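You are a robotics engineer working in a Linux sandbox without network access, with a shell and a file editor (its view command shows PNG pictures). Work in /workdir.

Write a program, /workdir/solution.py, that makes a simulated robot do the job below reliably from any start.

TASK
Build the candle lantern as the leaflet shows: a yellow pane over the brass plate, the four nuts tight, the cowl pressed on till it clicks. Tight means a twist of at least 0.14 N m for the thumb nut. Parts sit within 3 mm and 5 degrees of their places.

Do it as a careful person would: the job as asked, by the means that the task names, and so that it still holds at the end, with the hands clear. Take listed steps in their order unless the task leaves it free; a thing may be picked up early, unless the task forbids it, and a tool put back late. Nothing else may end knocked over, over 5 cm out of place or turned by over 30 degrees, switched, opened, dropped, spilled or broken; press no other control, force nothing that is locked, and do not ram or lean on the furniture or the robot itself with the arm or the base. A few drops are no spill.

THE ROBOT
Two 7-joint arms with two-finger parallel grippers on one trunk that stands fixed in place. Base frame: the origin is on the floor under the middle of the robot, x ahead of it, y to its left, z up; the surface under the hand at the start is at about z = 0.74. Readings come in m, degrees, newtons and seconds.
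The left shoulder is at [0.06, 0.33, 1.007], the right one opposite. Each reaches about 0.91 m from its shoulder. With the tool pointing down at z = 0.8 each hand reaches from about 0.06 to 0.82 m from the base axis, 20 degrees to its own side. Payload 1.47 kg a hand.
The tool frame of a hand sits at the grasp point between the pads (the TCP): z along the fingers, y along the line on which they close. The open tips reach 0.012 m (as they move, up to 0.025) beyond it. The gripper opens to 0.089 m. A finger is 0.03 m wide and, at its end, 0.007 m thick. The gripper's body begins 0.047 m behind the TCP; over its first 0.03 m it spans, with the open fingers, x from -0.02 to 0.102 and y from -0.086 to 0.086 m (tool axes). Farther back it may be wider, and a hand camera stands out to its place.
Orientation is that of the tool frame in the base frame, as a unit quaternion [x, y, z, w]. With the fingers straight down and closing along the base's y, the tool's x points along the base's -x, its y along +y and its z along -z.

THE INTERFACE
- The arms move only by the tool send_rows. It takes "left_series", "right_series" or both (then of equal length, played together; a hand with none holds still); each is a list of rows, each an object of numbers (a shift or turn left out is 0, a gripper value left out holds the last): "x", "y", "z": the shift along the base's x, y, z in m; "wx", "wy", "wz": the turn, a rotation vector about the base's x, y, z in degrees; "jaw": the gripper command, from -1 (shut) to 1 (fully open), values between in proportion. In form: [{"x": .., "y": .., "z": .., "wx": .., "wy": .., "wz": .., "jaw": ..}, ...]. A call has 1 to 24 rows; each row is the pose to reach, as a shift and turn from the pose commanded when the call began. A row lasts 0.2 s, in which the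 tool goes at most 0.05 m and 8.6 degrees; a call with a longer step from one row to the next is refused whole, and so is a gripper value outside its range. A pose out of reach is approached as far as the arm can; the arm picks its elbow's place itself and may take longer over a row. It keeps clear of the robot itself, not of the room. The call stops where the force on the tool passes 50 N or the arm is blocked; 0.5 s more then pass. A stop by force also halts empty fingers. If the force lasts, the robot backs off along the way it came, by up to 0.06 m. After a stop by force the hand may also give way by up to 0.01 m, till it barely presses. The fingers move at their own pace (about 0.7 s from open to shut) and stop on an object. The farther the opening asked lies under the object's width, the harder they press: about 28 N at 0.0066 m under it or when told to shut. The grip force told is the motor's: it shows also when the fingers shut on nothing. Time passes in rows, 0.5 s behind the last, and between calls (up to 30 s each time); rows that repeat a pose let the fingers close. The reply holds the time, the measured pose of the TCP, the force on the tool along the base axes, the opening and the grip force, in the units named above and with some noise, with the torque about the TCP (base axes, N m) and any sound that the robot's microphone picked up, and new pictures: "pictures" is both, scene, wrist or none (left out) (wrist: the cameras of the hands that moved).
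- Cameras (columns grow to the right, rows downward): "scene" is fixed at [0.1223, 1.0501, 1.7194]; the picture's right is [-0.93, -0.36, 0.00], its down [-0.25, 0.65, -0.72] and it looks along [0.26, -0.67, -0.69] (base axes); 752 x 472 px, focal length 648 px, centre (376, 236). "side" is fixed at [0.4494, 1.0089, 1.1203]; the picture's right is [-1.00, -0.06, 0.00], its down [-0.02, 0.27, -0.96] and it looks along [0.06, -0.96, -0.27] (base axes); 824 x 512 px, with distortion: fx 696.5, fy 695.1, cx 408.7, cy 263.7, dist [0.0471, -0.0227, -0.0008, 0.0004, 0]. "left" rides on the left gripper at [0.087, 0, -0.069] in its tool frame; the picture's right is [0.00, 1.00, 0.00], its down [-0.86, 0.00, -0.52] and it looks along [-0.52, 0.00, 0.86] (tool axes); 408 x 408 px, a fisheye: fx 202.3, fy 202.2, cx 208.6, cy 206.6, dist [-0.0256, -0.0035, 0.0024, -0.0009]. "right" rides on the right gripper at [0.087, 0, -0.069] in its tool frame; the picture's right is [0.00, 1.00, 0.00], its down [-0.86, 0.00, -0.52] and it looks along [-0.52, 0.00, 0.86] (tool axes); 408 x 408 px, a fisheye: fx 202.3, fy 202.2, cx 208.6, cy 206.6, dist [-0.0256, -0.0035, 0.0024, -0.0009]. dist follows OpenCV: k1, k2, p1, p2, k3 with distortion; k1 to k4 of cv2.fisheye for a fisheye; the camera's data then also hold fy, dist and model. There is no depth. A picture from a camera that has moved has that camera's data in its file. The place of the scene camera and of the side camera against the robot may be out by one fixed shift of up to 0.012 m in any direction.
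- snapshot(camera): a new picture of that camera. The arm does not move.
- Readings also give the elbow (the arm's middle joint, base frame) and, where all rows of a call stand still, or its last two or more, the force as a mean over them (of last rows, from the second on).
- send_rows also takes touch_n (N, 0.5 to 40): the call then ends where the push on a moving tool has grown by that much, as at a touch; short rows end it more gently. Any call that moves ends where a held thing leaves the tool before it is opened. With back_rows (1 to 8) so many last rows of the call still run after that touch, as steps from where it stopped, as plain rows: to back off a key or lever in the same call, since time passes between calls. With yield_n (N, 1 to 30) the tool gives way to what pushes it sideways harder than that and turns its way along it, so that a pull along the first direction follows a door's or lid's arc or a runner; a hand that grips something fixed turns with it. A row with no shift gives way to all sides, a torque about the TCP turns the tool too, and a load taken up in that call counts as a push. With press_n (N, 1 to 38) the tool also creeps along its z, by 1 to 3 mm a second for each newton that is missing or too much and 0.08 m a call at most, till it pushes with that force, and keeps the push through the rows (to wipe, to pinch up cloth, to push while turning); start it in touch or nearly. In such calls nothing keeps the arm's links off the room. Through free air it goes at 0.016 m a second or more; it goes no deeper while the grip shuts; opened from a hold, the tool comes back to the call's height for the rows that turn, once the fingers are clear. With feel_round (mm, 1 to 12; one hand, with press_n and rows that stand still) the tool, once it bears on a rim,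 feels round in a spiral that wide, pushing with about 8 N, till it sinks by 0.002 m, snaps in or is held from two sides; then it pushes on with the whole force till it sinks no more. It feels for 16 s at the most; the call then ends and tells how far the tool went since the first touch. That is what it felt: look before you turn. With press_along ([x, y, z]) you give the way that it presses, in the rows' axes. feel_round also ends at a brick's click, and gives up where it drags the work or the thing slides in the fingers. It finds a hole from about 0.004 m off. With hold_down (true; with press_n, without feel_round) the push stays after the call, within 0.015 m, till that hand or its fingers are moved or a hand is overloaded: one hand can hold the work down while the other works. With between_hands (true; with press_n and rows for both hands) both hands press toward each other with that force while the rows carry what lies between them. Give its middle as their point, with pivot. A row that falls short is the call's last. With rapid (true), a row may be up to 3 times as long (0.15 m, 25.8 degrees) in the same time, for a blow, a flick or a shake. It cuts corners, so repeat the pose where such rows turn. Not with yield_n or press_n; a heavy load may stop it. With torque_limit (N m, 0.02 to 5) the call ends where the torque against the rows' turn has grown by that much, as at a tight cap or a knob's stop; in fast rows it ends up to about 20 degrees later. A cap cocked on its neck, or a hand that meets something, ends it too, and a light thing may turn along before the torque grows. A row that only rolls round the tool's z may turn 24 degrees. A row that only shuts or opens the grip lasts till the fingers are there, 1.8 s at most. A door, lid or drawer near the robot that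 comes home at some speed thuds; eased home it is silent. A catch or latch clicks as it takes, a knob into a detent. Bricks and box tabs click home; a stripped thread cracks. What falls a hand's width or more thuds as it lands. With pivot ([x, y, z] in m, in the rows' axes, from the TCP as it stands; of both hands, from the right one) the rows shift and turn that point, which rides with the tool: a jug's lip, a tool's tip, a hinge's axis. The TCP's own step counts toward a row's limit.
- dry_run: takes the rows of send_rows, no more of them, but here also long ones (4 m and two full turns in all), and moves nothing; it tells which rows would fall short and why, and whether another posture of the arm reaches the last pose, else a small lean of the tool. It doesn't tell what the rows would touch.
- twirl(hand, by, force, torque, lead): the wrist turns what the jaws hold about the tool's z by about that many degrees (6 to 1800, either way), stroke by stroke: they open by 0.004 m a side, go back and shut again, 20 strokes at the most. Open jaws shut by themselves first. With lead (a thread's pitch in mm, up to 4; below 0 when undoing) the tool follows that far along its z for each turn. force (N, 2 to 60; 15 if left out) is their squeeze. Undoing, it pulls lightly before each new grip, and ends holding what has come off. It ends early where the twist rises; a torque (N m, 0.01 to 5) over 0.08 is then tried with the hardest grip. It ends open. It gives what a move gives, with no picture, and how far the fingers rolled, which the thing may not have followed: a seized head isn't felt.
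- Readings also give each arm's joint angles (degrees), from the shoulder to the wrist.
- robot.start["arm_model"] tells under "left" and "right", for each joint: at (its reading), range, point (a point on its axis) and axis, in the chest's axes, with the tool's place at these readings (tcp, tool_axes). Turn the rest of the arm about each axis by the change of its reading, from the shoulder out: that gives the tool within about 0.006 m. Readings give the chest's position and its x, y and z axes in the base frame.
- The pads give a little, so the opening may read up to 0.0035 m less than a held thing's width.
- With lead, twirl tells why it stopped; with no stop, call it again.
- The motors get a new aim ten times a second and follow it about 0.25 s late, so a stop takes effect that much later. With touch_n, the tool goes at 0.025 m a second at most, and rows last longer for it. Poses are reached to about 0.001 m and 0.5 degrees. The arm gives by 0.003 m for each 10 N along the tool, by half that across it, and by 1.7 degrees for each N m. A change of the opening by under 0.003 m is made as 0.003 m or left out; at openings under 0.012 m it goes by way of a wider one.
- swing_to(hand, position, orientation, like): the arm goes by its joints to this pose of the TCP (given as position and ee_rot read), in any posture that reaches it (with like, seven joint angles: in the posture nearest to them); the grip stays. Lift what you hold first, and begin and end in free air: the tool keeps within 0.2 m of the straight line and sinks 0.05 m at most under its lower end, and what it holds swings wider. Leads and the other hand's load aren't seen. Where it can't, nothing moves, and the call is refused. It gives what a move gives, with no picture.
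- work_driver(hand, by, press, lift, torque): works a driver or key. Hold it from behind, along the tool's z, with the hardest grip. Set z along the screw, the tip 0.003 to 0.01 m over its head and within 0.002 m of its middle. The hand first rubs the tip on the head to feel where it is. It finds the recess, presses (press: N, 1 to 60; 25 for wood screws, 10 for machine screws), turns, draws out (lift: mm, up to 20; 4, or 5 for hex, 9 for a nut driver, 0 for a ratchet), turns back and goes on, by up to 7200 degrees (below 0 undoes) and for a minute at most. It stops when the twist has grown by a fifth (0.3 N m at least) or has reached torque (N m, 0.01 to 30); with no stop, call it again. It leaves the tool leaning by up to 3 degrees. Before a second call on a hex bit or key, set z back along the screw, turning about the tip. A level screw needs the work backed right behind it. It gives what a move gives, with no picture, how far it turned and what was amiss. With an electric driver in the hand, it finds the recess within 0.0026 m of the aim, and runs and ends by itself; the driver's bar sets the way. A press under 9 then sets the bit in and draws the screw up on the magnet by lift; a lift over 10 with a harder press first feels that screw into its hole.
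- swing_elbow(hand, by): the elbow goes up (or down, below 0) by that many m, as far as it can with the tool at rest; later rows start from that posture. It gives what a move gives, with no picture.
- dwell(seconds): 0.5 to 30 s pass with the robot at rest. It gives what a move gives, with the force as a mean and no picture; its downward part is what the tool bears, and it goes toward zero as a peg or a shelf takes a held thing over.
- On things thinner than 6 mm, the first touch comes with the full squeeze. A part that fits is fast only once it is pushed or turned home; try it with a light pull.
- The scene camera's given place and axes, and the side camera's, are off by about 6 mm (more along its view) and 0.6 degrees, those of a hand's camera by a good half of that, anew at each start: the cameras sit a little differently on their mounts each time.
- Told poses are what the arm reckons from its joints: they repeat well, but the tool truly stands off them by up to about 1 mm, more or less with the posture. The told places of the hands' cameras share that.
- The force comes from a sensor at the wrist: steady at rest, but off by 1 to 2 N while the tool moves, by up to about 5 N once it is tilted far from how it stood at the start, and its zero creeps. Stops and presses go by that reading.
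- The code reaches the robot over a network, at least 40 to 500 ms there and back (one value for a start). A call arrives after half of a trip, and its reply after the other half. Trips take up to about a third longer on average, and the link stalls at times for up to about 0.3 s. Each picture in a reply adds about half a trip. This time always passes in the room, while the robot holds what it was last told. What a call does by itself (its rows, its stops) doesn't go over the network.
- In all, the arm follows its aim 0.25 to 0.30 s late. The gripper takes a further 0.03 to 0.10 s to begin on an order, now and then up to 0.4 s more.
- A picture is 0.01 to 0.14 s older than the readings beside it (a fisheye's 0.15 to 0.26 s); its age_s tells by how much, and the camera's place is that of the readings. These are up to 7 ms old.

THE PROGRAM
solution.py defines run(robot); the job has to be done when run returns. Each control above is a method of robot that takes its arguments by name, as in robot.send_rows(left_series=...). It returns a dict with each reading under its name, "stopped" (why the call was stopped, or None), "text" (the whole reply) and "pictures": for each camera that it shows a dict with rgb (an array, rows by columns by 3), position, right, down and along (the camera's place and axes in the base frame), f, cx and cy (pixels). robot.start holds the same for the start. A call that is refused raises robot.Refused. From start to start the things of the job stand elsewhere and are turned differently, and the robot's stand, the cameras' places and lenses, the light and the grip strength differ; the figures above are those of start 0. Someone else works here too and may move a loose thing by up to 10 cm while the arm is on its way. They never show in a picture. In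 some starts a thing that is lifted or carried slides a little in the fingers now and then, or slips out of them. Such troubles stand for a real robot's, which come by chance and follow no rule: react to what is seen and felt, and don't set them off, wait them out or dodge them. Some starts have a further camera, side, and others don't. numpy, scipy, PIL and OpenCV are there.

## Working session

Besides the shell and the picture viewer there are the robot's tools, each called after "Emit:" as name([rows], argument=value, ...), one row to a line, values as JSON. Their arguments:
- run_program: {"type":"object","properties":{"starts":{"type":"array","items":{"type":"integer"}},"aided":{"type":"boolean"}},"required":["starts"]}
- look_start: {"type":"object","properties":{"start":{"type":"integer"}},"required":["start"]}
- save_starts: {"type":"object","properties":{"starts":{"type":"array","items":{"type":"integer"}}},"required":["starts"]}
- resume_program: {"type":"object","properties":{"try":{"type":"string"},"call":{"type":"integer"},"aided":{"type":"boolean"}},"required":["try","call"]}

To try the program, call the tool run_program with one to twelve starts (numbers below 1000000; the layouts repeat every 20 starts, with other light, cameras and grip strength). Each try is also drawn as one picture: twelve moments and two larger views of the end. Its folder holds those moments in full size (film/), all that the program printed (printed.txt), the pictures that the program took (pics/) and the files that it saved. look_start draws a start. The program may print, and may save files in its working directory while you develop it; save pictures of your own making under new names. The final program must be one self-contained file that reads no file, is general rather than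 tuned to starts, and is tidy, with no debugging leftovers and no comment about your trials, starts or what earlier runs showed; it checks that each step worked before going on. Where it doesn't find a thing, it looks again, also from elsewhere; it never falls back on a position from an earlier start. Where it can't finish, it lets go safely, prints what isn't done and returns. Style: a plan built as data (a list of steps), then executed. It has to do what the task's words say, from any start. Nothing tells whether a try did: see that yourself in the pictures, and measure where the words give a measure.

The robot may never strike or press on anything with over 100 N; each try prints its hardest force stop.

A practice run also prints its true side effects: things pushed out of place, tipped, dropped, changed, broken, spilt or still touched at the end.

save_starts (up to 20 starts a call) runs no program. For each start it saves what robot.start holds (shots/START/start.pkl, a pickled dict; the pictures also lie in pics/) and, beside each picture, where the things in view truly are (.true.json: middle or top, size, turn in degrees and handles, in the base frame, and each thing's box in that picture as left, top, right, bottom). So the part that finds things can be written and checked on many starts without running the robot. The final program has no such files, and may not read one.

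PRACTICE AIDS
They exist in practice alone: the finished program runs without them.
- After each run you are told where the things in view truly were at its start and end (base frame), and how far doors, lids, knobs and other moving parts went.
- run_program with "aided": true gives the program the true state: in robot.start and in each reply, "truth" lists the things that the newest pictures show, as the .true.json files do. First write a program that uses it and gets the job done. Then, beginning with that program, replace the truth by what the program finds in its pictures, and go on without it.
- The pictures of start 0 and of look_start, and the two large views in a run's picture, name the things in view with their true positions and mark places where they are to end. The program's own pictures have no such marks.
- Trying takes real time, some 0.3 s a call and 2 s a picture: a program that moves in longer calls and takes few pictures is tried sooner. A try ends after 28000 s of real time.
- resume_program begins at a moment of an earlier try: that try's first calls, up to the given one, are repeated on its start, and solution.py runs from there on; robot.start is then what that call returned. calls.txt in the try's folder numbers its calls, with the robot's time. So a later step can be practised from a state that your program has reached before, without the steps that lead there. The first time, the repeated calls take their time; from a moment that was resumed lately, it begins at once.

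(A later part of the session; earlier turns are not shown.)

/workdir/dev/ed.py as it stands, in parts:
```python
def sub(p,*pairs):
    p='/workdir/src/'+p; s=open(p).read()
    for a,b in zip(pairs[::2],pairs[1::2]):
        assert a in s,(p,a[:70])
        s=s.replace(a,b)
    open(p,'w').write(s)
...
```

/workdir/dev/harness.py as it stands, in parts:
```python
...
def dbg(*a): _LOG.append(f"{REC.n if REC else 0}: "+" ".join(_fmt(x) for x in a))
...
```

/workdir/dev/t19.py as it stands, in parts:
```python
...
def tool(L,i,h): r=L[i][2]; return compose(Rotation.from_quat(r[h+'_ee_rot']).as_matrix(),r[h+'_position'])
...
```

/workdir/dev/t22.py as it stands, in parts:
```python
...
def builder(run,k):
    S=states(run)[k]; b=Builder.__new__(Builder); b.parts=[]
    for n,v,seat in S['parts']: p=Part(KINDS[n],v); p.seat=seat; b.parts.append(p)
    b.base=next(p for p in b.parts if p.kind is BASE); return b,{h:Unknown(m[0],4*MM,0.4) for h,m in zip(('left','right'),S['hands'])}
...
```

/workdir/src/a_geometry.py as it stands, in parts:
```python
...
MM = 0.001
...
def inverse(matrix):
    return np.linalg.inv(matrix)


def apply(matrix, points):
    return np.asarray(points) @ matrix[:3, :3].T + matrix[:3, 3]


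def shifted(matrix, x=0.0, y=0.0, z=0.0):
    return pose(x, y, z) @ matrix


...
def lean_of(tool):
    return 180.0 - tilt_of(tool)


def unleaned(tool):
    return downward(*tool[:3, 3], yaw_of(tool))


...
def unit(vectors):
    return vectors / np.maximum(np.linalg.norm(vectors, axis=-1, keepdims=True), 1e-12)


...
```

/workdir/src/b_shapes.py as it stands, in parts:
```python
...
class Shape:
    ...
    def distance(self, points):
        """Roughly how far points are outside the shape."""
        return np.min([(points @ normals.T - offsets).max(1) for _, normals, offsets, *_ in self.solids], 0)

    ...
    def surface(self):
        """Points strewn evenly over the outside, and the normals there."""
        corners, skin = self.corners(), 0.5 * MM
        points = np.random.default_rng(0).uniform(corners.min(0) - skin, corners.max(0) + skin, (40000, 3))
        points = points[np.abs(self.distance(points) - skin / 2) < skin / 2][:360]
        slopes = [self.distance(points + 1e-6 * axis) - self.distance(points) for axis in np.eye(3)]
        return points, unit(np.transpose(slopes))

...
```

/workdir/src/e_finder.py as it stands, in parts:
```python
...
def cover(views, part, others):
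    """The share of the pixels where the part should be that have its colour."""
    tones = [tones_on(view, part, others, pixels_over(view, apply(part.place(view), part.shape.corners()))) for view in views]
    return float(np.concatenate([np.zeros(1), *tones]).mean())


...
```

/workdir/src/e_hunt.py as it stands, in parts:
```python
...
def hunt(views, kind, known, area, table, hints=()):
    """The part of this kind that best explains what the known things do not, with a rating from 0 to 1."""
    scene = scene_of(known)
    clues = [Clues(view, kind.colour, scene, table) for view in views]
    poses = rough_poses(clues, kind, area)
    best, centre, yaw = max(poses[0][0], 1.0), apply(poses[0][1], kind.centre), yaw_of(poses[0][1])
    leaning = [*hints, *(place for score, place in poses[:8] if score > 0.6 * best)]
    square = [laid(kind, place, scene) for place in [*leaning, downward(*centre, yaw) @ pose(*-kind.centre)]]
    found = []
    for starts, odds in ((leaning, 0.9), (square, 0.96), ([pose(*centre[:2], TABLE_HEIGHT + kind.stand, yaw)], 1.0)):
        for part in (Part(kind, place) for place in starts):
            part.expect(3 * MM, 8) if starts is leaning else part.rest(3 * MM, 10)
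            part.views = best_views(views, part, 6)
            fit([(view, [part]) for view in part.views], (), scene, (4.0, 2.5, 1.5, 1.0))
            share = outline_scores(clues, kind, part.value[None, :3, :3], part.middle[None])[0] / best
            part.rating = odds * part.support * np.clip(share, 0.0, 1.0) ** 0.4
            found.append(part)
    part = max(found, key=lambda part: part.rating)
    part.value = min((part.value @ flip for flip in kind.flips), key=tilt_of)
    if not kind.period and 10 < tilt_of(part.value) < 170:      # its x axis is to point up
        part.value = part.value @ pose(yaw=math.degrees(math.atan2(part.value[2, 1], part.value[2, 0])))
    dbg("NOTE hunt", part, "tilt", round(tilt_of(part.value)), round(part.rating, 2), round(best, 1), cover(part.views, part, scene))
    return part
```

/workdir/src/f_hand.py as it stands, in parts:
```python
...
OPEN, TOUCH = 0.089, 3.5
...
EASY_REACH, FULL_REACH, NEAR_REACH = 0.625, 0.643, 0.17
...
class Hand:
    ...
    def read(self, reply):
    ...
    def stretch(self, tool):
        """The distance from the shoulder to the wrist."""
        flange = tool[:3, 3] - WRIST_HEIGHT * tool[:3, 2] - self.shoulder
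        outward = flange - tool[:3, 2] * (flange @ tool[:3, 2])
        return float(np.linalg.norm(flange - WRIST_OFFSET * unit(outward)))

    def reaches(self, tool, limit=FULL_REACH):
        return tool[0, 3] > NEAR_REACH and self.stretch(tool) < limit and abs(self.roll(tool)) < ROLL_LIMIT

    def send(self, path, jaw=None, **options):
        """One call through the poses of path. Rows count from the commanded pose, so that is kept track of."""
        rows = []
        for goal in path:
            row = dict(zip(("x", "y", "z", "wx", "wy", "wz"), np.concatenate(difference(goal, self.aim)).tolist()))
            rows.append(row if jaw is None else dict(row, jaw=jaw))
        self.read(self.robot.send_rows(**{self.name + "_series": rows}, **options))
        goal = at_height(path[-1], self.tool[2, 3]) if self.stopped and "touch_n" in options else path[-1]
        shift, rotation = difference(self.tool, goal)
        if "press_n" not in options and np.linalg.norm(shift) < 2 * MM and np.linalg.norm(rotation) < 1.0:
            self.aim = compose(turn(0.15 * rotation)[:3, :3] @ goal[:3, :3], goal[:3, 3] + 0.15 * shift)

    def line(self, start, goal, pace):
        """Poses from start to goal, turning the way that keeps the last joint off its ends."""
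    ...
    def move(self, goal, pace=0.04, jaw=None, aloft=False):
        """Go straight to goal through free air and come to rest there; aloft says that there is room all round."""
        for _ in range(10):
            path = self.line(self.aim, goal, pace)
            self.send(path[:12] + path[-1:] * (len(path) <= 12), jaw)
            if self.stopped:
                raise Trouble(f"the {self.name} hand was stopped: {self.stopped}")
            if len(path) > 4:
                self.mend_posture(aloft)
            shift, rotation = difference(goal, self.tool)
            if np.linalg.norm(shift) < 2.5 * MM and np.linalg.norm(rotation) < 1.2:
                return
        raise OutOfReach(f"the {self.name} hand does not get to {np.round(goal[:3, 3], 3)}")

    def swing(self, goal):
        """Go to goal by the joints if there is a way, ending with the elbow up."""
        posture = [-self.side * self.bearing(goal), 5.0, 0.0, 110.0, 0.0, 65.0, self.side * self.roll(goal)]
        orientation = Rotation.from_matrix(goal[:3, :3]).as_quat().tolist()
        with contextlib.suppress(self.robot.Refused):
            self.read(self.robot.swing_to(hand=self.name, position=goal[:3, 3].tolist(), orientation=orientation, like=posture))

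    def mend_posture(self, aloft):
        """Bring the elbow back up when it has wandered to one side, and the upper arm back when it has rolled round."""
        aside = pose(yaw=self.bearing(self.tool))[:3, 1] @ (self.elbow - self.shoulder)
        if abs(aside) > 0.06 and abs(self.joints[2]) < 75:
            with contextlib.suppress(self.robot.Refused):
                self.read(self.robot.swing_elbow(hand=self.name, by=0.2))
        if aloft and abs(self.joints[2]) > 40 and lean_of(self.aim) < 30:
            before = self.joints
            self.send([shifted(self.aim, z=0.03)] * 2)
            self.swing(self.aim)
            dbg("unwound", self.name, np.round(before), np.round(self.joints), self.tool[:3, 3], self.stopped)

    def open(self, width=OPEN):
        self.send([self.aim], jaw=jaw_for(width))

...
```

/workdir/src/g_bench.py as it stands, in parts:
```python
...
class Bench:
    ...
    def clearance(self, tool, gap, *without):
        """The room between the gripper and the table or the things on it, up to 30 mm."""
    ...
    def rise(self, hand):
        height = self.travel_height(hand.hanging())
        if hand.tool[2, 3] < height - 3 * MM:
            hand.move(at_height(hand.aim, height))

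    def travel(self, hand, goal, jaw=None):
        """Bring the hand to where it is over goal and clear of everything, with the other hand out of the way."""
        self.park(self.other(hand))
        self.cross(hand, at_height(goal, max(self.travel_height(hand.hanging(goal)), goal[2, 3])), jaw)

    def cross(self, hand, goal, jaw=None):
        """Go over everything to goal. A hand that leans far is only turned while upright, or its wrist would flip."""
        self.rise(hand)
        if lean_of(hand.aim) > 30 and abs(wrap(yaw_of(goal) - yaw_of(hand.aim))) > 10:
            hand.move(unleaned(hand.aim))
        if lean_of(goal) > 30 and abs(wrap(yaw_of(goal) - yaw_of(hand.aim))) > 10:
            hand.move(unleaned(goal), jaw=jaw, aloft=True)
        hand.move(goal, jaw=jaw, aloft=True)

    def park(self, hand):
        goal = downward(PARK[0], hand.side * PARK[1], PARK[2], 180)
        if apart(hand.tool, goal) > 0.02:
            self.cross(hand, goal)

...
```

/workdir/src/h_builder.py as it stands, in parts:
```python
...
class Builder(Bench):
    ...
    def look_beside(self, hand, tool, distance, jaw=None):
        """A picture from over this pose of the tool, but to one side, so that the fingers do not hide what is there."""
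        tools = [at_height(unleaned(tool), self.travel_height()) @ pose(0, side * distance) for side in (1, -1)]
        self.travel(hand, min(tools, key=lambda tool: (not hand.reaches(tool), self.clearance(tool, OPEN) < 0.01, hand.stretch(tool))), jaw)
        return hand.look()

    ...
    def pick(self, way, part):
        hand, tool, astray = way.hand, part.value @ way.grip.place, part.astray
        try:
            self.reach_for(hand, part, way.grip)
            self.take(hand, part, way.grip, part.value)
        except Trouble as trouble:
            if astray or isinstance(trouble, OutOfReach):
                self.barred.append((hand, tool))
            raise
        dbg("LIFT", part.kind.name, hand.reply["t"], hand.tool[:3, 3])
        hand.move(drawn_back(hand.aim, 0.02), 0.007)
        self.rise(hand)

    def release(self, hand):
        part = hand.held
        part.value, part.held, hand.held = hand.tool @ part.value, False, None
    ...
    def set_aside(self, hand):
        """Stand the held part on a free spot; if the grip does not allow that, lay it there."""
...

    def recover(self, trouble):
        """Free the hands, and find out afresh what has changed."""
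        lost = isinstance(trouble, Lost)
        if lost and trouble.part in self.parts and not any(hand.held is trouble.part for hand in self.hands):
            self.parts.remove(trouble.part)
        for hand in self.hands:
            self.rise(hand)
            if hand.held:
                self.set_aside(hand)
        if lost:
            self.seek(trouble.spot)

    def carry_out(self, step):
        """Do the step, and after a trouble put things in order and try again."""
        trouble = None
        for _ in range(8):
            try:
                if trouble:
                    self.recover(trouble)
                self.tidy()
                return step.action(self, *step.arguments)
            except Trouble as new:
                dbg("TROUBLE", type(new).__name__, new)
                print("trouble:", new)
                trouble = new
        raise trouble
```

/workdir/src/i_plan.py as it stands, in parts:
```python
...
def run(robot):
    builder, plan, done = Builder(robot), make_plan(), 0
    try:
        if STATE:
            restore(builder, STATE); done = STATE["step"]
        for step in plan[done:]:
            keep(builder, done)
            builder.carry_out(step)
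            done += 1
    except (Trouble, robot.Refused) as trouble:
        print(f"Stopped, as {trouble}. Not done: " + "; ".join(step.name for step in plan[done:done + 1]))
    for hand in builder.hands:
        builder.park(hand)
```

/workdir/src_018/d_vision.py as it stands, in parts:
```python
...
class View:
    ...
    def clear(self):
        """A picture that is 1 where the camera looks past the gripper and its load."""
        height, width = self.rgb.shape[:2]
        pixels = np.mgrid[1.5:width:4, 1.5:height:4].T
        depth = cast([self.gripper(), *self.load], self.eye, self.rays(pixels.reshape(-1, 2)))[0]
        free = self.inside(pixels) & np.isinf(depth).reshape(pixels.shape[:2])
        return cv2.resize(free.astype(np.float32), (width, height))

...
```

```bash
cd /workdir; cat dev/ed.py; cat > /tmp/e1.py <<'EOF'
exec(open('/workdir/dev/ed.py').read())
sub('e_finder.py','return float(np.concatenate([np.zeros(1), *tones]).mean())','return float(np.concatenate([[0.5], *tones]).mean())')
sub('e_hunt.py','''    best, centre, yaw = max(poses[0][0], 1.0), apply''','''    plain = sum(0.25 / math.dist(view.eye, poses[0][1][:3, 3]) ** 2 for view in views)      # the score of a part in full view
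    best, centre, yaw = max(poses[0][0], 1.0), apply''',
'''            part.rating = odds * part.support * np.clip(share, 0.0, 1.0) ** 0.4
''','''            buried = sum(np.mean(shape.distance(apply(inverse(place) @ part.value, kind.shape.surface[0])) < -3 * MM) for shape, place in scene)
            part.rating = odds * part.support * np.clip(share, 0.0, 1.0) ** 0.4 * min(1.0, 10 * best / plain) * max(0.0, 1 - 3 * buried)
''','round(best, 1), cover(part.views, part, scene))','round(best / plain, 2))')
sub('f_hand.py','''    def send(self, path''','''    def within_reach(self, tool):
        """The pose, drawn towards the shoulder if it is too far out."""
        return shifted(tool, *(1.1 * max(0.0, self.stretch(tool) - EASY_REACH) * unit(self.shoulder - tool[:3, 3])[:2]))

    def send(self, path''',
'''        for _ in range(10):
            path = self.line(self.aim, goal, pace)
            self.send(path[:12] + path[-1:] * (len(path) <= 12), jaw)
''','''        for attempt in range(10):
            if attempt == 7 and aloft:
                self.swing(goal)
                dbg("NOTE swung", self.name, np.round(self.joints), self.tool[:3, 3], goal[:3, 3])
            path = self.line(self.aim, goal, pace)
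            self.send(path[:12] + path[-1:] * (len(path) <= 12), jaw)
''','''        if aloft and abs(self.joints[2]) > 40 and lean_of(self.aim) < 30:
            before = self.joints
''','''        if aloft and (abs(self.joints[2]) > 40 or self.joints[3] < 10) and lean_of(self.aim) < 30:
''','np.round(before), np.round(self.joints)','np.round(self.joints)')
sub('g_bench.py','hand.move(unleaned(hand.aim))','hand.move(hand.within_reach(unleaned(hand.aim)))',
'hand.move(unleaned(goal), jaw=jaw, aloft=True)','hand.move(hand.within_reach(unleaned(goal)), jaw=jaw, aloft=True)')
sub('h_builder.py','''        self.travel(hand, min(tools, key=lambda tool: (not hand.reaches(tool), self.clearance(tool, OPEN) < 0.01, hand.stretch(tool))), jaw)
''','''        tool = min(tools, key=lambda tool: (not hand.reaches(tool), self.clearance(tool, OPEN) < 0.01, hand.stretch(tool)))
        self.travel(hand, hand.within_reach(tool), jaw)
''','''    def carry_out(self, step):''','''    def withdraw(self):
        """Put down whatever is still held, and take the hands clear."""
        for hand in self.hands:
            with contextlib.suppress(Trouble, self.robot.Refused):
                self.free(hand)
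            with contextlib.suppress(Trouble, self.robot.Refused):
                self.park(hand)

    def carry_out(self, step):''',
'''            self.rise(hand)
            if hand.held:
                self.set_aside(hand)
        if lost:''','''            self.free(hand)
        if lost:''',
'''    def recover(self, trouble):''','''    def free(self, hand):
        self.rise(hand)
        if hand.held:
            self.set_aside(hand)

    def recover(self, trouble):''')
sub('i_plan.py','''    for hand in builder.hands:
        builder.park(hand)
''','''    builder.withdraw()
''')
EOF
python /tmp/e1.py && python dev/mk.py - && cat dev/t39.py | head -30
```

```text
def sub(p,*pairs):
    p='/workdir/src/'+p; s=open(p).read()
    for a,b in zip(pairs[::2],pairs[1::2]):
        assert a in s,(p,a[:70])
        s=s.replace(a,b)
    open(p,'w').write(s)
def between(p,a,b,new):
    p='/workdir/src/'+p; s=open(p).read(); i=s.index(a); j=s.index(b,i+1) if b else len(s)
    open(p,'w').write(s[:i]+new+s[j:])
exec(open("/workdir/dev/t37.py").read().split("\nif __name__")[0])
ims=[]
for s,n,b,p in fallen():
    if (s,n) not in [(66,204),(66,228),(67,196),(67,218)]: continue
    im=np.full((420,420,3),255,np.uint8); c=p.middle
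    for q in b.parts:
        P=apply(q.value,q.cloud)
        for x,y,z in P[np.argsort(P[:,2])]:
            h=int(np.clip((z-.74)/0.03,0,1)*255)
            cv2.circle(im,(int(210-(y-c[1])*1100),int(210-(x-c[0])*1100)),1,(0,h,255-h) if q is p else (255-h,0,0),-1)
    ims.append(im); print(s,n,(apply(p.value,p.shape.corners())[[0,1,12,13]]*1000-[0,0,740]).round().tolist())
sheet(ims,4)
```

Emit:
run_program(starts=[100,101,102,103,104,105,106,107,108,109,110,111])

```text
start 100: the program ran to its end; ended at 1721 s after 807 calls; force stops 0; side effects: none; picture: runs/024_start100/film.png
truly, at the start (base frame, m): lantern base middle [0.506, 0.211, 0.802], turned -80.0 degrees; candle dish middle [0.318, 0.106, 0.748], turned 151.0 degrees; stub candle middle [0.363, 0.032, 0.762], turned 137.0 degrees; grooved post middle [0.336, 0.442, 0.795], turned -72.0 degrees; yellow pane middle [0.452, 0.389, 0.791], turned -94.0 degrees; grooved post middle [0.352, 0.395, 0.795], turned 108.0 degrees; teal pane middle [0.487, 0.387, 0.791], turned -94.0 degrees; grooved post middle [0.367, 0.347, 0.795], turned 18.0 degrees; yellow pane middle [0.557, 0.382, 0.791], turned -94.0 degrees; grooved post middle [0.383, 0.3, 0.795], turned -72.0 degrees; teal pane middle [0.522, 0.384, 0.791], turned -94.0 degrees; top frame middle [0.596, -0.027, 0.745], turned -164.0 degrees; copper hood middle [0.346, -0.211, 0.765], turned 93.0 degrees; thumb nut middle [0.564, -0.146, 0.747], turned 83.0 degrees; thumb nut middle [0.56, -0.218, 0.747], turned -64.0 degrees; thumb nut middle [0.451, 0.039, 0.747], turned -175.0 degrees
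truly, at the end (base frame, m): lantern base middle [0.512, 0.211, 0.802], turned -83.0 degrees; candle dish middle [0.512, 0.211, 0.761], turned -172.0 degrees; stub candle middle [0.512, 0.211, 0.779], turned 175.0 degrees; grooved post middle [0.552, 0.263, 0.798], turned -174.0 degrees; yellow pane middle [0.557, 0.217, 0.799], turned 98.0 degrees; grooved post middle [0.564, 0.172, 0.798], turned 97.0 degrees; teal pane middle [0.518, 0.166, 0.799], turned -173.0 degrees; grooved post middle [0.472, 0.16, 0.798], turned 9.0 degrees; yellow pane middle [0.466, 0.205, 0.799], turned 97.0 degrees; grooved post middle [0.46, 0.251, 0.798], turned -81.0 degrees; teal pane middle [0.506, 0.257, 0.799], turned -173.0 degrees; top frame middle [0.512, 0.211, 0.848], turned -173.0 degrees; copper hood middle [0.512, 0.211, 0.871], turned 97.0 degrees; thumb nut middle [0.563, 0.172, 0.86], turned 30.0 degrees; thumb nut middle [0.472, 0.16, 0.86], turned -27.0 degrees; thumb nut middle [0.46, 0.251, 0.86], turned -166.0 degrees
trouble: the nut slipped out of the fingers
SLID 0 hops 30 calls 807 real 1237 cpu 99

start 101: the program ran to its end; ended at 2130 s after 1114 calls; force stops 0; side effects: none; picture: runs/024_start101/film.png
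truly, at the start (base frame, m): lantern base middle [0.718, 0.059, 0.802], turned -64.0 degrees; candle dish middle [0.495, 0.025, 0.748], turned 112.0 degrees; stub candle middle [0.672, -0.319, 0.762], turned -106.0 degrees; grooved post middle [0.472, 0.363, 0.795], turned -79.0 degrees; yellow pane middle [0.604, 0.236, 0.791], turned -103.0 degrees; grooved post middle [0.482, 0.314, 0.795], turned 101.0 degrees; teal pane middle [0.638, 0.227, 0.791], turned -103.0 degrees; grooved post middle [0.492, 0.265, 0.795], turned 11.0 degrees; yellow pane middle [0.706, 0.211, 0.791], turned -103.0 degrees; grooved post middle [0.502, 0.216, 0.795], turned -79.0 degrees; teal pane middle [0.672, 0.219, 0.791], turned -103.0 degrees; top frame middle [0.665, -0.138, 0.745], turned -67.0 degrees; copper hood middle [0.487, -0.335, 0.765], turned -110.0 degrees; thumb nut middle [0.474, -0.204, 0.747], turned -60.0 degrees; thumb nut middle [0.534, -0.122, 0.747], turned 23.0 degrees; thumb nut middle [0.428, 0.153, 0.747], turned -54.0 degrees
truly, at the end (base frame, m): lantern base middle [0.599, 0.084, 0.802], turned -66.0 degrees; candle dish middle [0.599, 0.084, 0.761], turned 109.0 degrees; stub candle middle [0.599, 0.083, 0.779], turned -69.0 degrees; grooved post middle [0.538, 0.108, 0.798], turned -67.0 degrees; yellow pane middle [0.641, 0.103, 0.799], turned 114.0 degrees; grooved post middle [0.66, 0.061, 0.798], turned 114.0 degrees; teal pane middle [0.58, 0.127, 0.799], turned -155.0 degrees; grooved post middle [0.576, 0.023, 0.798], turned 25.0 degrees; yellow pane middle [0.557, 0.065, 0.799], turned 114.0 degrees; grooved post middle [0.622, 0.145, 0.798], turned -158.0 degrees; teal pane middle [0.618, 0.042, 0.799], turned -156.0 degrees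; top frame middle [0.6, 0.084, 0.848], turned 24.0 degrees; copper hood middle [0.601, 0.085, 0.871], turned -66.0 degrees; thumb nut middle [0.538, 0.107, 0.86], turned -52.0 degrees; thumb nut middle [0.66, 0.061, 0.86], turned 19.0 degrees; thumb nut middle [0.576, 0.023, 0.86], turned -93.0 degrees
trouble: the candle is not where it was
trouble: the nut slipped out of the fingers
SLID 5 hops 58 calls 1114 real 1472 cpu 144

start 102: the program ran to its end; ended at 1593 s after 847 calls; force stops 0; side effects: none; picture: runs/024_start102/film.png
truly, at the start (base frame, m): lantern base middle [0.457, 0.171, 0.802], turned 81.0 degrees; candle dish middle [0.316, 0.041, 0.748], turned -37.0 degrees; stub candle middle [0.433, -0.208, 0.762], turned 33.0 degrees; grooved post middle [0.288, 0.472, 0.795], turned -80.0 degrees; yellow pane middle [0.47, 0.319, 0.791], turned -53.0 degrees; grooved post middle [0.297, 0.422, 0.795], turned 100.0 degrees; teal pane middle [0.498, 0.34, 0.791], turned -53.0 degrees; grooved post middle [0.306, 0.373, 0.795], turned 10.0 degrees; yellow pane middle [0.554, 0.382, 0.791], turned -53.0 degrees; grooved post middle [0.315, 0.324, 0.795], turned -80.0 degrees; teal pane middle [0.526, 0.361, 0.791], turned -53.0 degrees; top frame middle [0.474, -0.03, 0.745], turned 10.0 degrees; copper hood middle [0.33, -0.319, 0.765], turned -51.0 degrees; thumb nut middle [0.28, -0.02, 0.747], turned -104.0 degrees; thumb nut middle [0.338, -0.142, 0.747], turned -121.0 degrees; thumb nut middle [0.64, -0.146, 0.747], turned 141.0 degrees
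truly, at the end (base frame, m): lantern base middle [0.461, 0.167, 0.802], turned 77.0 degrees; candle dish middle [0.46, 0.167, 0.761], turned -48.0 degrees; stub candle middle [0.46, 0.167, 0.779], turned 140.0 degrees; grooved post middle [0.496, 0.112, 0.798], turned 77.0 degrees; yellow pane middle [0.506, 0.156, 0.799], turned -103.0 degrees; grooved post middle [0.516, 0.201, 0.798], turned 167.0 degrees; teal pane middle [0.471, 0.212, 0.799], turned -13.0 degrees; grooved post middle [0.427, 0.222, 0.798], turned -103.0 degrees; yellow pane middle [0.416, 0.177, 0.799], turned -103.0 degrees; grooved post middle [0.406, 0.132, 0.798], turned -13.0 degrees; teal pane middle [0.451, 0.122, 0.799], turned -13.0 degrees; top frame middle [0.461, 0.167, 0.848], turned 77.0 degrees; copper hood middle [0.461, 0.167, 0.871], turned -13.0 degrees; thumb nut middle [0.406, 0.132, 0.86], turned -141.0 degrees; thumb nut middle [0.426, 0.222, 0.86], turned -107.0 degrees; thumb nut middle [0.516, 0.201, 0.86], turned -172.0 degrees
SLID 0 hops 34 calls 847 real 1220 cpu 97

start 103: the program ran to its end; ended at 1517 s after 838 calls; force stops 0; side effects: none; picture: runs/024_start103/film.png
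truly, at the start (base frame, m): lantern base middle [0.595, 0.031, 0.802], turned 121.0 degrees; candle dish middle [0.368, -0.044, 0.748], turned 125.0 degrees; stub candle middle [0.431, -0.122, 0.762], turned -28.0 degrees; grooved post middle [0.366, 0.27, 0.795], turned -76.0 degrees; yellow pane middle [0.482, 0.219, 0.791], turned -101.0 degrees; grooved post middle [0.379, 0.221, 0.795], turned 104.0 degrees; teal pane middle [0.516, 0.212, 0.791], turned -101.0 degrees; grooved post middle [0.391, 0.173, 0.795], turned 14.0 degrees; yellow pane middle [0.585, 0.198, 0.791], turned -101.0 degrees; grooved post middle [0.403, 0.124, 0.795], turned -76.0 degrees; teal pane middle [0.55, 0.205, 0.791], turned -101.0 degrees; top frame middle [0.55, -0.235, 0.745], turned -78.0 degrees; copper hood middle [0.345, -0.371, 0.765], turned -43.0 degrees; thumb nut middle [0.327, 0.023, 0.747], turned 42.0 degrees; thumb nut middle [0.366, -0.242, 0.747], turned -111.0 degrees; thumb nut middle [0.597, -0.108, 0.747], turned 150.0 degrees
truly, at the end (base frame, m): lantern base middle [0.602, 0.028, 0.802], turned 119.0 degrees; candle dish middle [0.602, 0.028, 0.761], turned 124.0 degrees; stub candle middle [0.601, 0.028, 0.779], turned -28.0 degrees; grooved post middle [0.665, 0.01, 0.798], turned 119.0 degrees; yellow pane middle [0.643, 0.05, 0.799], turned -61.0 degrees; grooved post middle [0.584, -0.035, 0.798], turned 29.0 degrees; teal pane middle [0.58, 0.068, 0.799], turned 29.0 degrees; grooved post middle [0.539, 0.046, 0.798], turned -62.0 degrees; yellow pane middle [0.561, 0.006, 0.799], turned -61.0 degrees; grooved post middle [0.62, 0.09, 0.798], turned -151.0 degrees; teal pane middle [0.624, -0.013, 0.799], turned 29.0 degrees; top frame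 middle [0.601, 0.028, 0.848], turned -62.0 degrees; copper hood middle [0.602, 0.028, 0.871], turned 28.0 degrees; thumb nut middle [0.584, -0.035, 0.86], turned -27.0 degrees; thumb nut middle [0.539, 0.046, 0.86], turned -113.0 degrees; thumb nut middle [0.62, 0.09, 0.86], turned 178.0 degrees
trouble: the nut is not where it was
SLID 0 hops 30 calls 838 real 1162 cpu 111

start 104: the program ran to its end; ended at 1847 s after 916 calls; force stops 0; side effects: none; picture: runs/024_start104/film.png
truly, at the start (base frame, m): lantern base middle [0.688, 0.046, 0.802], turned 143.0 degrees; candle dish middle [0.362, 0.12, 0.748], turned -169.0 degrees; stub candle middle [0.453, 0.102, 0.762], turned -23.0 degrees; grooved post middle [0.429, 0.365, 0.795], turned -90.0 degrees; yellow pane middle [0.502, 0.258, 0.791], turned -107.0 degrees; grooved post middle [0.429, 0.315, 0.795], turned 90.0 degrees; teal pane middle [0.536, 0.248, 0.791], turned -107.0 degrees; grooved post middle [0.429, 0.265, 0.795], turned 0.0 degrees; yellow pane middle [0.603, 0.227, 0.791], turned -107.0 degrees; grooved post middle [0.429, 0.215, 0.795], turned -90.0 degrees; teal pane middle [0.569, 0.237, 0.791], turned -107.0 degrees; top frame middle [0.571, -0.132, 0.745], turned -100.0 degrees; copper hood middle [0.507, -0.395, 0.765], turned -89.0 degrees; thumb nut middle [0.388, -0.012, 0.747], turned -54.0 degrees; thumb nut middle [0.758, -0.272, 0.747], turned 152.0 degrees; thumb nut middle [0.486, -0.022, 0.747], turned 97.0 degrees
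truly, at the end (base frame, m): lantern base middle [0.613, 0.084, 0.802], turned 139.0 degrees; candle dish middle [0.612, 0.084, 0.761], turned 151.0 degrees; stub candle middle [0.612, 0.083, 0.779], turned -3.0 degrees; grooved post middle [0.678, 0.089, 0.798], turned 140.0 degrees; yellow pane middle [0.643, 0.12, 0.799], turned 139.0 degrees; grooved post middle [0.617, 0.02, 0.798], turned 49.0 degrees; teal pane middle [0.579, 0.114, 0.799], turned -130.0 degrees; grooved post middle [0.608, 0.15, 0.798], turned -131.0 degrees; yellow pane middle [0.583, 0.05, 0.799], turned 139.0 degrees; grooved post middle [0.549, 0.079, 0.798], turned -41.0 degrees; teal pane middle [0.648, 0.054, 0.799], turned -131.0 degrees; top frame middle [0.613, 0.084, 0.848], turned -41.0 degrees; copper hood middle [0.613, 0.085, 0.871], turned 49.0 degrees; thumb nut middle [0.678, 0.089, 0.86], turned -65.0 degrees; thumb nut middle [0.618, 0.019, 0.86], turned 146.0 degrees; thumb nut middle [0.548, 0.079, 0.86], turned 144.0 degrees
SLID 0 hops 30 calls 916 real 1299 cpu 108

start 105: the program ran to its end; ended at 1580 s after 800 calls; force stops 0; side effects: none; picture: runs/024_start105/film.png
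truly, at the start (base frame, m): lantern base middle [0.477, 0.109, 0.802], turned 80.0 degrees; candle dish middle [0.303, -0.055, 0.748], turned -92.0 degrees; stub candle middle [0.598, -0.167, 0.762], turned 113.0 degrees; grooved post middle [0.356, 0.265, 0.795], turned -93.0 degrees; yellow pane middle [0.486, 0.277, 0.791], turned -76.0 degrees; grooved post middle [0.354, 0.215, 0.795], turned 87.0 degrees; teal pane middle [0.52, 0.285, 0.791], turned -76.0 degrees; grooved post middle [0.352, 0.165, 0.795], turned -3.0 degrees; yellow pane middle [0.588, 0.302, 0.791], turned -76.0 degrees; grooved post middle [0.349, 0.115, 0.795], turned -93.0 degrees; teal pane middle [0.554, 0.294, 0.791], turned -76.0 degrees; top frame middle [0.472, -0.08, 0.745], turned 57.0 degrees; copper hood middle [0.308, -0.176, 0.765], turned 79.0 degrees; thumb nut middle [0.573, -0.261, 0.747], turned -136.0 degrees; thumb nut middle [0.294, -0.305, 0.747], turned 45.0 degrees; thumb nut middle [0.309, 0.017, 0.747], turned -173.0 degrees
truly, at the end (base frame, m): lantern base middle [0.483, 0.108, 0.802], turned 79.0 degrees; candle dish middle [0.482, 0.108, 0.761], turned -42.0 degrees; stub candle middle [0.482, 0.108, 0.779], turned 133.0 degrees; grooved post middle [0.537, 0.144, 0.798], turned 169.0 degrees; yellow pane middle [0.437, 0.117, 0.799], turned -101.0 degrees; grooved post middle [0.429, 0.072, 0.798], turned -11.0 degrees; teal pane middle [0.491, 0.154, 0.799], turned -11.0 degrees; grooved post middle [0.52, 0.054, 0.798], turned 80.0 degrees; yellow pane middle [0.528, 0.099, 0.799], turned -101.0 degrees; grooved post middle [0.446, 0.162, 0.798], turned -101.0 degrees; teal pane middle [0.474, 0.063, 0.799], turned -11.0 degrees; top frame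 middle [0.483, 0.108, 0.848], turned 79.0 degrees; copper hood middle [0.483, 0.108, 0.871], turned 79.0 degrees; thumb nut middle [0.429, 0.072, 0.86], turned 179.0 degrees; thumb nut middle [0.446, 0.162, 0.86], turned 63.0 degrees; thumb nut middle [0.519, 0.054, 0.86], turned 112.0 degrees
SLID 0 hops 32 calls 800 real 1182 cpu 93

start 106: the program ran to its end; ended at 2236 s after 1078 calls; force stops 0; side effects: none; picture: runs/024_start106/film.png
truly, at the start (base frame, m): lantern base middle [0.585, 0.052, 0.802], turned -160.0 degrees; candle dish middle [0.343, -0.144, 0.748], turned -105.0 degrees; stub candle middle [0.638, -0.219, 0.762], turned -20.0 degrees; grooved post middle [0.378, 0.34, 0.795], turned -90.0 degrees; yellow pane middle [0.471, 0.204, 0.791], turned -68.0 degrees; grooved post middle [0.379, 0.29, 0.795], turned 90.0 degrees; teal pane middle [0.503, 0.217, 0.791], turned -68.0 degrees; grooved post middle [0.379, 0.24, 0.795], turned 0.0 degrees; yellow pane middle [0.568, 0.243, 0.791], turned -68.0 degrees; grooved post middle [0.379, 0.19, 0.795], turned -90.0 degrees; teal pane middle [0.535, 0.23, 0.791], turned -68.0 degrees; top frame middle [0.465, -0.126, 0.745], turned -19.0 degrees; copper hood middle [0.489, -0.333, 0.765], turned -176.0 degrees; thumb nut middle [0.71, -0.018, 0.747], turned 139.0 degrees; thumb nut middle [0.409, -0.302, 0.747], turned -48.0 degrees; thumb nut middle [0.333, -0.058, 0.747], turned -174.0 degrees
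truly, at the end (base frame, m): lantern base middle [0.591, 0.052, 0.802], turned -166.0 degrees; candle dish middle [0.59, 0.053, 0.761], turned -60.0 degrees; stub candle middle [0.59, 0.053, 0.779], turned -11.0 degrees; grooved post middle [0.534, 0.086, 0.798], turned -76.0 degrees; yellow pane middle [0.601, 0.007, 0.799], turned 14.0 degrees; grooved post middle [0.624, 0.108, 0.798], turned -165.0 degrees; teal pane middle [0.546, 0.041, 0.799], turned -76.0 degrees; grooved post middle [0.557, -0.004, 0.798], turned 14.0 degrees; yellow pane middle [0.579, 0.097, 0.799], turned 14.0 degrees; grooved post middle [0.647, 0.019, 0.798], turned 106.0 degrees; teal pane middle [0.635, 0.064, 0.799], turned -76.0 degrees; top frame middle [0.591, 0.052, 0.848], turned 15.0 degrees; copper hood middle [0.591, 0.052, 0.871], turned -165.0 degrees; thumb nut middle [0.647, 0.019, 0.86], turned 154.0 degrees; thumb nut middle [0.535, 0.086, 0.86], turned -11.0 degrees; thumb nut middle [0.624, 0.108, 0.86], turned -158.0 degrees
trouble: the candle is not where it was
trouble: the frame slipped out of the fingers
trouble: the nut is not where it was
trouble: the nut slipped out of the fingers
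trouble: the hood slipped out of the fingers
SLID 2 hops 31 calls 1078 real 1471 cpu 201

start 107: the program ran to its end; ended at 1912 s after 893 calls; force stops 0; side effects: none; picture: runs/024_start107/film.png
truly, at the start (base frame, m): lantern base middle [0.527, 0.12, 0.802], turned 88.0 degrees; candle dish middle [0.339, -0.022, 0.748], turned 70.0 degrees; stub candle middle [0.286, -0.255, 0.762], turned -165.0 degrees; grooved post middle [0.346, 0.296, 0.795], turned -104.0 degrees; yellow pane middle [0.418, 0.275, 0.791], turned -74.0 degrees; grooved post middle [0.334, 0.247, 0.795], turned 76.0 degrees; teal pane middle [0.452, 0.285, 0.791], turned -74.0 degrees; grooved post middle [0.322, 0.199, 0.795], turned -14.0 degrees; yellow pane middle [0.519, 0.304, 0.791], turned -74.0 degrees; grooved post middle [0.311, 0.15, 0.795], turned -104.0 degrees; teal pane middle [0.486, 0.294, 0.791], turned -74.0 degrees; top frame middle [0.521, -0.185, 0.745], turned -7.0 degrees; copper hood middle [0.593, -0.379, 0.765], turned 154.0 degrees; thumb nut middle [0.305, -0.451, 0.747], turned -127.0 degrees; thumb nut middle [0.464, -0.307, 0.747], turned -144.0 degrees; thumb nut middle [0.645, -0.167, 0.747], turned -109.0 degrees
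truly, at the end (base frame, m): lantern base middle [0.531, 0.12, 0.802], turned 86.0 degrees; candle dish middle [0.531, 0.119, 0.761], turned 96.0 degrees; stub candle middle [0.531, 0.118, 0.779], turned -108.0 degrees; grooved post middle [0.581, 0.163, 0.798], turned 176.0 degrees; yellow pane middle [0.578, 0.116, 0.799], turned -94.0 degrees; grooved post middle [0.575, 0.071, 0.798], turned 86.0 degrees; teal pane middle [0.534, 0.167, 0.799], turned -4.0 degrees; grooved post middle [0.483, 0.078, 0.798], turned -5.0 degrees; yellow pane middle [0.486, 0.123, 0.799], turned -94.0 degrees; grooved post middle [0.489, 0.169, 0.798], turned -93.0 degrees; teal pane middle [0.529, 0.074, 0.799], turned -4.0 degrees; top frame middle [0.531, 0.12, 0.848], turned 86.0 degrees; copper hood middle [0.532, 0.12, 0.871], turned 176.0 degrees; thumb nut middle [0.488, 0.169, 0.86], turned -71.0 degrees; thumb nut middle [0.482, 0.078, 0.86], turned -149.0 degrees; thumb nut middle [0.58, 0.163, 0.86], turned -14.0 degrees
trouble: the frame is not where it was
trouble: the nut is not where it was
SLID 0 hops 34 calls 893 real 1330 cpu 128

start 108: the program ran to its end; ended at 1491 s after 794 calls; force stops 0; side effects: none; picture: runs/024_start108/film.png
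truly, at the start (base frame, m): lantern base middle [0.456, 0.02, 0.802], turned -171.0 degrees; candle dish middle [0.513, -0.145, 0.748], turned -105.0 degrees; stub candle middle [0.701, -0.377, 0.762], turned 90.0 degrees; grooved post middle [0.327, 0.216, 0.795], turned -93.0 degrees; yellow pane middle [0.573, 0.15, 0.791], turned -81.0 degrees; grooved post middle [0.325, 0.166, 0.795], turned 87.0 degrees; teal pane middle [0.607, 0.156, 0.791], turned -81.0 degrees; grooved post middle [0.323, 0.116, 0.795], turned -3.0 degrees; yellow pane middle [0.676, 0.167, 0.791], turned -81.0 degrees; grooved post middle [0.321, 0.066, 0.795], turned -93.0 degrees; teal pane middle [0.642, 0.161, 0.791], turned -81.0 degrees; top frame middle [0.631, -0.197, 0.745], turned -79.0 degrees; copper hood middle [0.562, -0.362, 0.765], turned 62.0 degrees; thumb nut middle [0.329, -0.041, 0.747], turned -61.0 degrees; thumb nut middle [0.363, -0.396, 0.747], turned 76.0 degrees; thumb nut middle [0.467, -0.304, 0.747], turned 59.0 degrees
truly, at the end (base frame, m): lantern base middle [0.457, 0.02, 0.802], turned -175.0 degrees; candle dish middle [0.456, 0.02, 0.761], turned -99.0 degrees; stub candle middle [0.457, 0.02, 0.779], turned 95.0 degrees; grooved post middle [0.499, 0.07, 0.798], turned -175.0 degrees; yellow pane middle [0.46, -0.027, 0.799], turned 5.0 degrees; grooved post middle [0.415, -0.031, 0.798], turned 5.0 degrees; teal pane middle [0.503, 0.023, 0.799], turned -86.0 degrees; grooved post middle [0.407, 0.061, 0.798], turned -83.0 degrees; yellow pane middle [0.453, 0.066, 0.799], turned 5.0 degrees; grooved post middle [0.506, -0.022, 0.798], turned 95.0 degrees; teal pane middle [0.411, 0.015, 0.799], turned -85.0 degrees; top frame middle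 [0.457, 0.02, 0.848], turned -85.0 degrees; copper hood middle [0.456, 0.02, 0.871], turned 95.0 degrees; thumb nut middle [0.507, -0.022, 0.86], turned -79.0 degrees; thumb nut middle [0.415, -0.03, 0.86], turned 109.0 degrees; thumb nut middle [0.499, 0.069, 0.86], turned 74.0 degrees
trouble: the cowl is not where it was
SLID 0 hops 26 calls 794 real 1185 cpu 106

start 109: the program ran to its end; ended at 1650 s after 872 calls; force stops 0; side effects: none; picture: runs/024_start109/film.png
truly, at the start (base frame, m): lantern base middle [0.557, 0.219, 0.802], turned 3.0 degrees; candle dish middle [0.569, 0.027, 0.748], turned -52.0 degrees; stub candle middle [0.285, -0.063, 0.762], turned -163.0 degrees; grooved post middle [0.423, 0.415, 0.795], turned -96.0 degrees; yellow pane middle [0.498, 0.383, 0.791], turned -105.0 degrees; grooved post middle [0.418, 0.365, 0.795], turned 84.0 degrees; teal pane middle [0.531, 0.374, 0.791], turned -105.0 degrees; grooved post middle [0.413, 0.315, 0.795], turned -6.0 degrees; yellow pane middle [0.599, 0.356, 0.791], turned -105.0 degrees; grooved post middle [0.408, 0.265, 0.795], turned -96.0 degrees; teal pane middle [0.565, 0.365, 0.791], turned -105.0 degrees; top frame middle [0.424, 0.008, 0.745], turned 48.0 degrees; copper hood middle [0.412, -0.152, 0.765], turned -56.0 degrees; thumb nut middle [0.431, 0.199, 0.747], turned -47.0 degrees; thumb nut middle [0.315, 0.187, 0.747], turned 117.0 degrees; thumb nut middle [0.328, -0.19, 0.747], turned -91.0 degrees
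truly, at the end (base frame, m): lantern base middle [0.562, 0.219, 0.802], turned -3.0 degrees; candle dish middle [0.562, 0.218, 0.761], turned -55.0 degrees; stub candle middle [0.562, 0.218, 0.779], turned -139.0 degrees; grooved post middle [0.611, 0.263, 0.798], turned 177.0 degrees; yellow pane middle [0.565, 0.265, 0.799], turned 177.0 degrees; grooved post middle [0.515, 0.175, 0.798], turned -3.0 degrees; teal pane middle [0.608, 0.217, 0.799], turned 87.0 degrees; grooved post middle [0.518, 0.267, 0.798], turned -93.0 degrees; yellow pane middle [0.56, 0.172, 0.799], turned 178.0 degrees; grooved post middle [0.606, 0.171, 0.798], turned 88.0 degrees; teal pane middle [0.516, 0.22, 0.799], turned 88.0 degrees; top frame middle [0.563, 0.22, 0.848], turned 87.0 degrees; copper hood middle [0.562, 0.22, 0.871], turned -3.0 degrees; thumb nut middle [0.606, 0.171, 0.86], turned 78.0 degrees; thumb nut middle [0.61, 0.263, 0.86], turned 127.0 degrees; thumb nut middle [0.518, 0.267, 0.86], turned -10.0 degrees
trouble: the candle is not where it was
SLID 0 hops 42 calls 872 real 1247 cpu 110

start 110: the program ran to its end; ended at 2112 s after 911 calls; force stops 0; side effects: none; picture: runs/024_start110/film.png
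truly, at the start (base frame, m): lantern base middle [0.66, 0.191, 0.802], turned -163.0 degrees; candle dish middle [0.474, 0.222, 0.748], turned -92.0 degrees; stub candle middle [0.499, -0.085, 0.762], turned -5.0 degrees; grooved post middle [0.38, 0.53, 0.795], turned -74.0 degrees; yellow pane middle [0.524, 0.37, 0.791], turned -96.0 degrees; grooved post middle [0.394, 0.482, 0.795], turned 106.0 degrees; teal pane middle [0.559, 0.366, 0.791], turned -96.0 degrees; grooved post middle [0.408, 0.434, 0.795], turned 16.0 degrees; yellow pane middle [0.628, 0.358, 0.791], turned -96.0 degrees; grooved post middle [0.422, 0.386, 0.795], turned -74.0 degrees; teal pane middle [0.594, 0.362, 0.791], turned -96.0 degrees; top frame middle [0.655, -0.183, 0.745], turned 145.0 degrees; copper hood middle [0.611, -0.039, 0.765], turned -11.0 degrees; thumb nut middle [0.515, 0.023, 0.747], turned 72.0 degrees; thumb nut middle [0.469, 0.099, 0.747], turned -46.0 degrees; thumb nut middle [0.609, 0.067, 0.747], turned -35.0 degrees
truly, at the end (base frame, m): lantern base middle [0.625, 0.187, 0.802], turned -171.0 degrees; candle dish middle [0.625, 0.187, 0.761], turned -62.0 degrees; stub candle middle [0.626, 0.187, 0.779], turned 35.0 degrees; grooved post middle [0.663, 0.24, 0.798], turned -170.0 degrees; yellow pane middle [0.632, 0.142, 0.799], turned -170.0 degrees; grooved post middle [0.587, 0.134, 0.798], turned 10.0 degrees; teal pane middle [0.58, 0.179, 0.799], turned 99.0 degrees; grooved post middle [0.572, 0.225, 0.798], turned -80.0 degrees; yellow pane middle [0.617, 0.232, 0.799], turned -171.0 degrees; grooved post middle [0.677, 0.15, 0.798], turned 100.0 degrees; teal pane middle [0.67, 0.195, 0.799], turned 99.0 degrees; top frame middle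 [0.625, 0.187, 0.848], turned 100.0 degrees; copper hood middle [0.625, 0.187, 0.871], turned 10.0 degrees; thumb nut middle [0.587, 0.135, 0.86], turned 15.0 degrees; thumb nut middle [0.663, 0.24, 0.86], turned -75.0 degrees; thumb nut middle [0.678, 0.15, 0.86], turned 3.0 degrees
trouble: the dish is not where it was
SLID 0 hops 39 calls 911 real 1418 cpu 110

start 111: the program ran to its end; ended at 2287 s after 1225 calls; force stops 0; side effects: none; picture: runs/024_start111/film.png
truly, at the start (base frame, m): lantern base middle [0.586, 0.219, 0.802], turned 173.0 degrees; candle dish middle [0.288, 0.143, 0.748], turned -20.0 degrees; stub candle middle [0.356, 0.205, 0.762], turned 11.0 degrees; grooved post middle [0.312, 0.464, 0.795], turned -89.0 degrees; yellow pane middle [0.417, 0.379, 0.791], turned -68.0 degrees; grooved post middle [0.313, 0.414, 0.795], turned 91.0 degrees; teal pane middle [0.449, 0.392, 0.791], turned -68.0 degrees; grooved post middle [0.314, 0.364, 0.795], turned 1.0 degrees; yellow pane middle [0.514, 0.419, 0.791], turned -68.0 degrees; grooved post middle [0.316, 0.314, 0.795], turned -89.0 degrees; teal pane middle [0.482, 0.406, 0.791], turned -68.0 degrees; top frame middle [0.527, -0.146, 0.745], turned 166.0 degrees; copper hood middle [0.596, -0.332, 0.765], turned -49.0 degrees; thumb nut middle [0.343, -0.274, 0.747], turned -142.0 degrees; thumb nut middle [0.308, 0.07, 0.747], turned 42.0 degrees; thumb nut middle [0.344, -0.112, 0.747], turned 49.0 degrees
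truly, at the end (base frame, m): lantern base middle [0.595, 0.216, 0.802], turned 171.0 degrees; candle dish middle [0.594, 0.215, 0.761], turned 60.0 degrees; stub candle middle [0.594, 0.214, 0.779], turned 33.0 degrees; grooved post middle [0.648, 0.254, 0.798], turned 171.0 degrees; yellow pane middle [0.588, 0.171, 0.799], turned -9.0 degrees; grooved post middle [0.542, 0.178, 0.798], turned -9.0 degrees; teal pane middle [0.641, 0.208, 0.799], turned -99.0 degrees; grooved post middle [0.557, 0.269, 0.798], turned -98.0 degrees; yellow pane middle [0.602, 0.261, 0.799], turned -10.0 degrees; grooved post middle [0.633, 0.163, 0.798], turned 80.0 degrees; teal pane middle [0.55, 0.223, 0.799], turned -99.0 degrees; top frame middle [0.595, 0.216, 0.848], turned 171.0 degrees; copper hood middle [0.596, 0.216, 0.871], turned -9.0 degrees; thumb nut middle [0.557, 0.269, 0.86], turned -124.0 degrees; thumb nut middle [0.542, 0.178, 0.86], turned 98.0 degrees; thumb nut middle [0.647, 0.254, 0.86], turned 68.0 degrees
trouble: the nut is not where it was
trouble: no hand can bring the hood to its place
trouble: no hand can bring the hood to its place
trouble: no hand can bring the hood to its place
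trouble: no hand can bring the hood to its place
SLID 0 hops 40 calls 1225 real 1437 cpu 124
```

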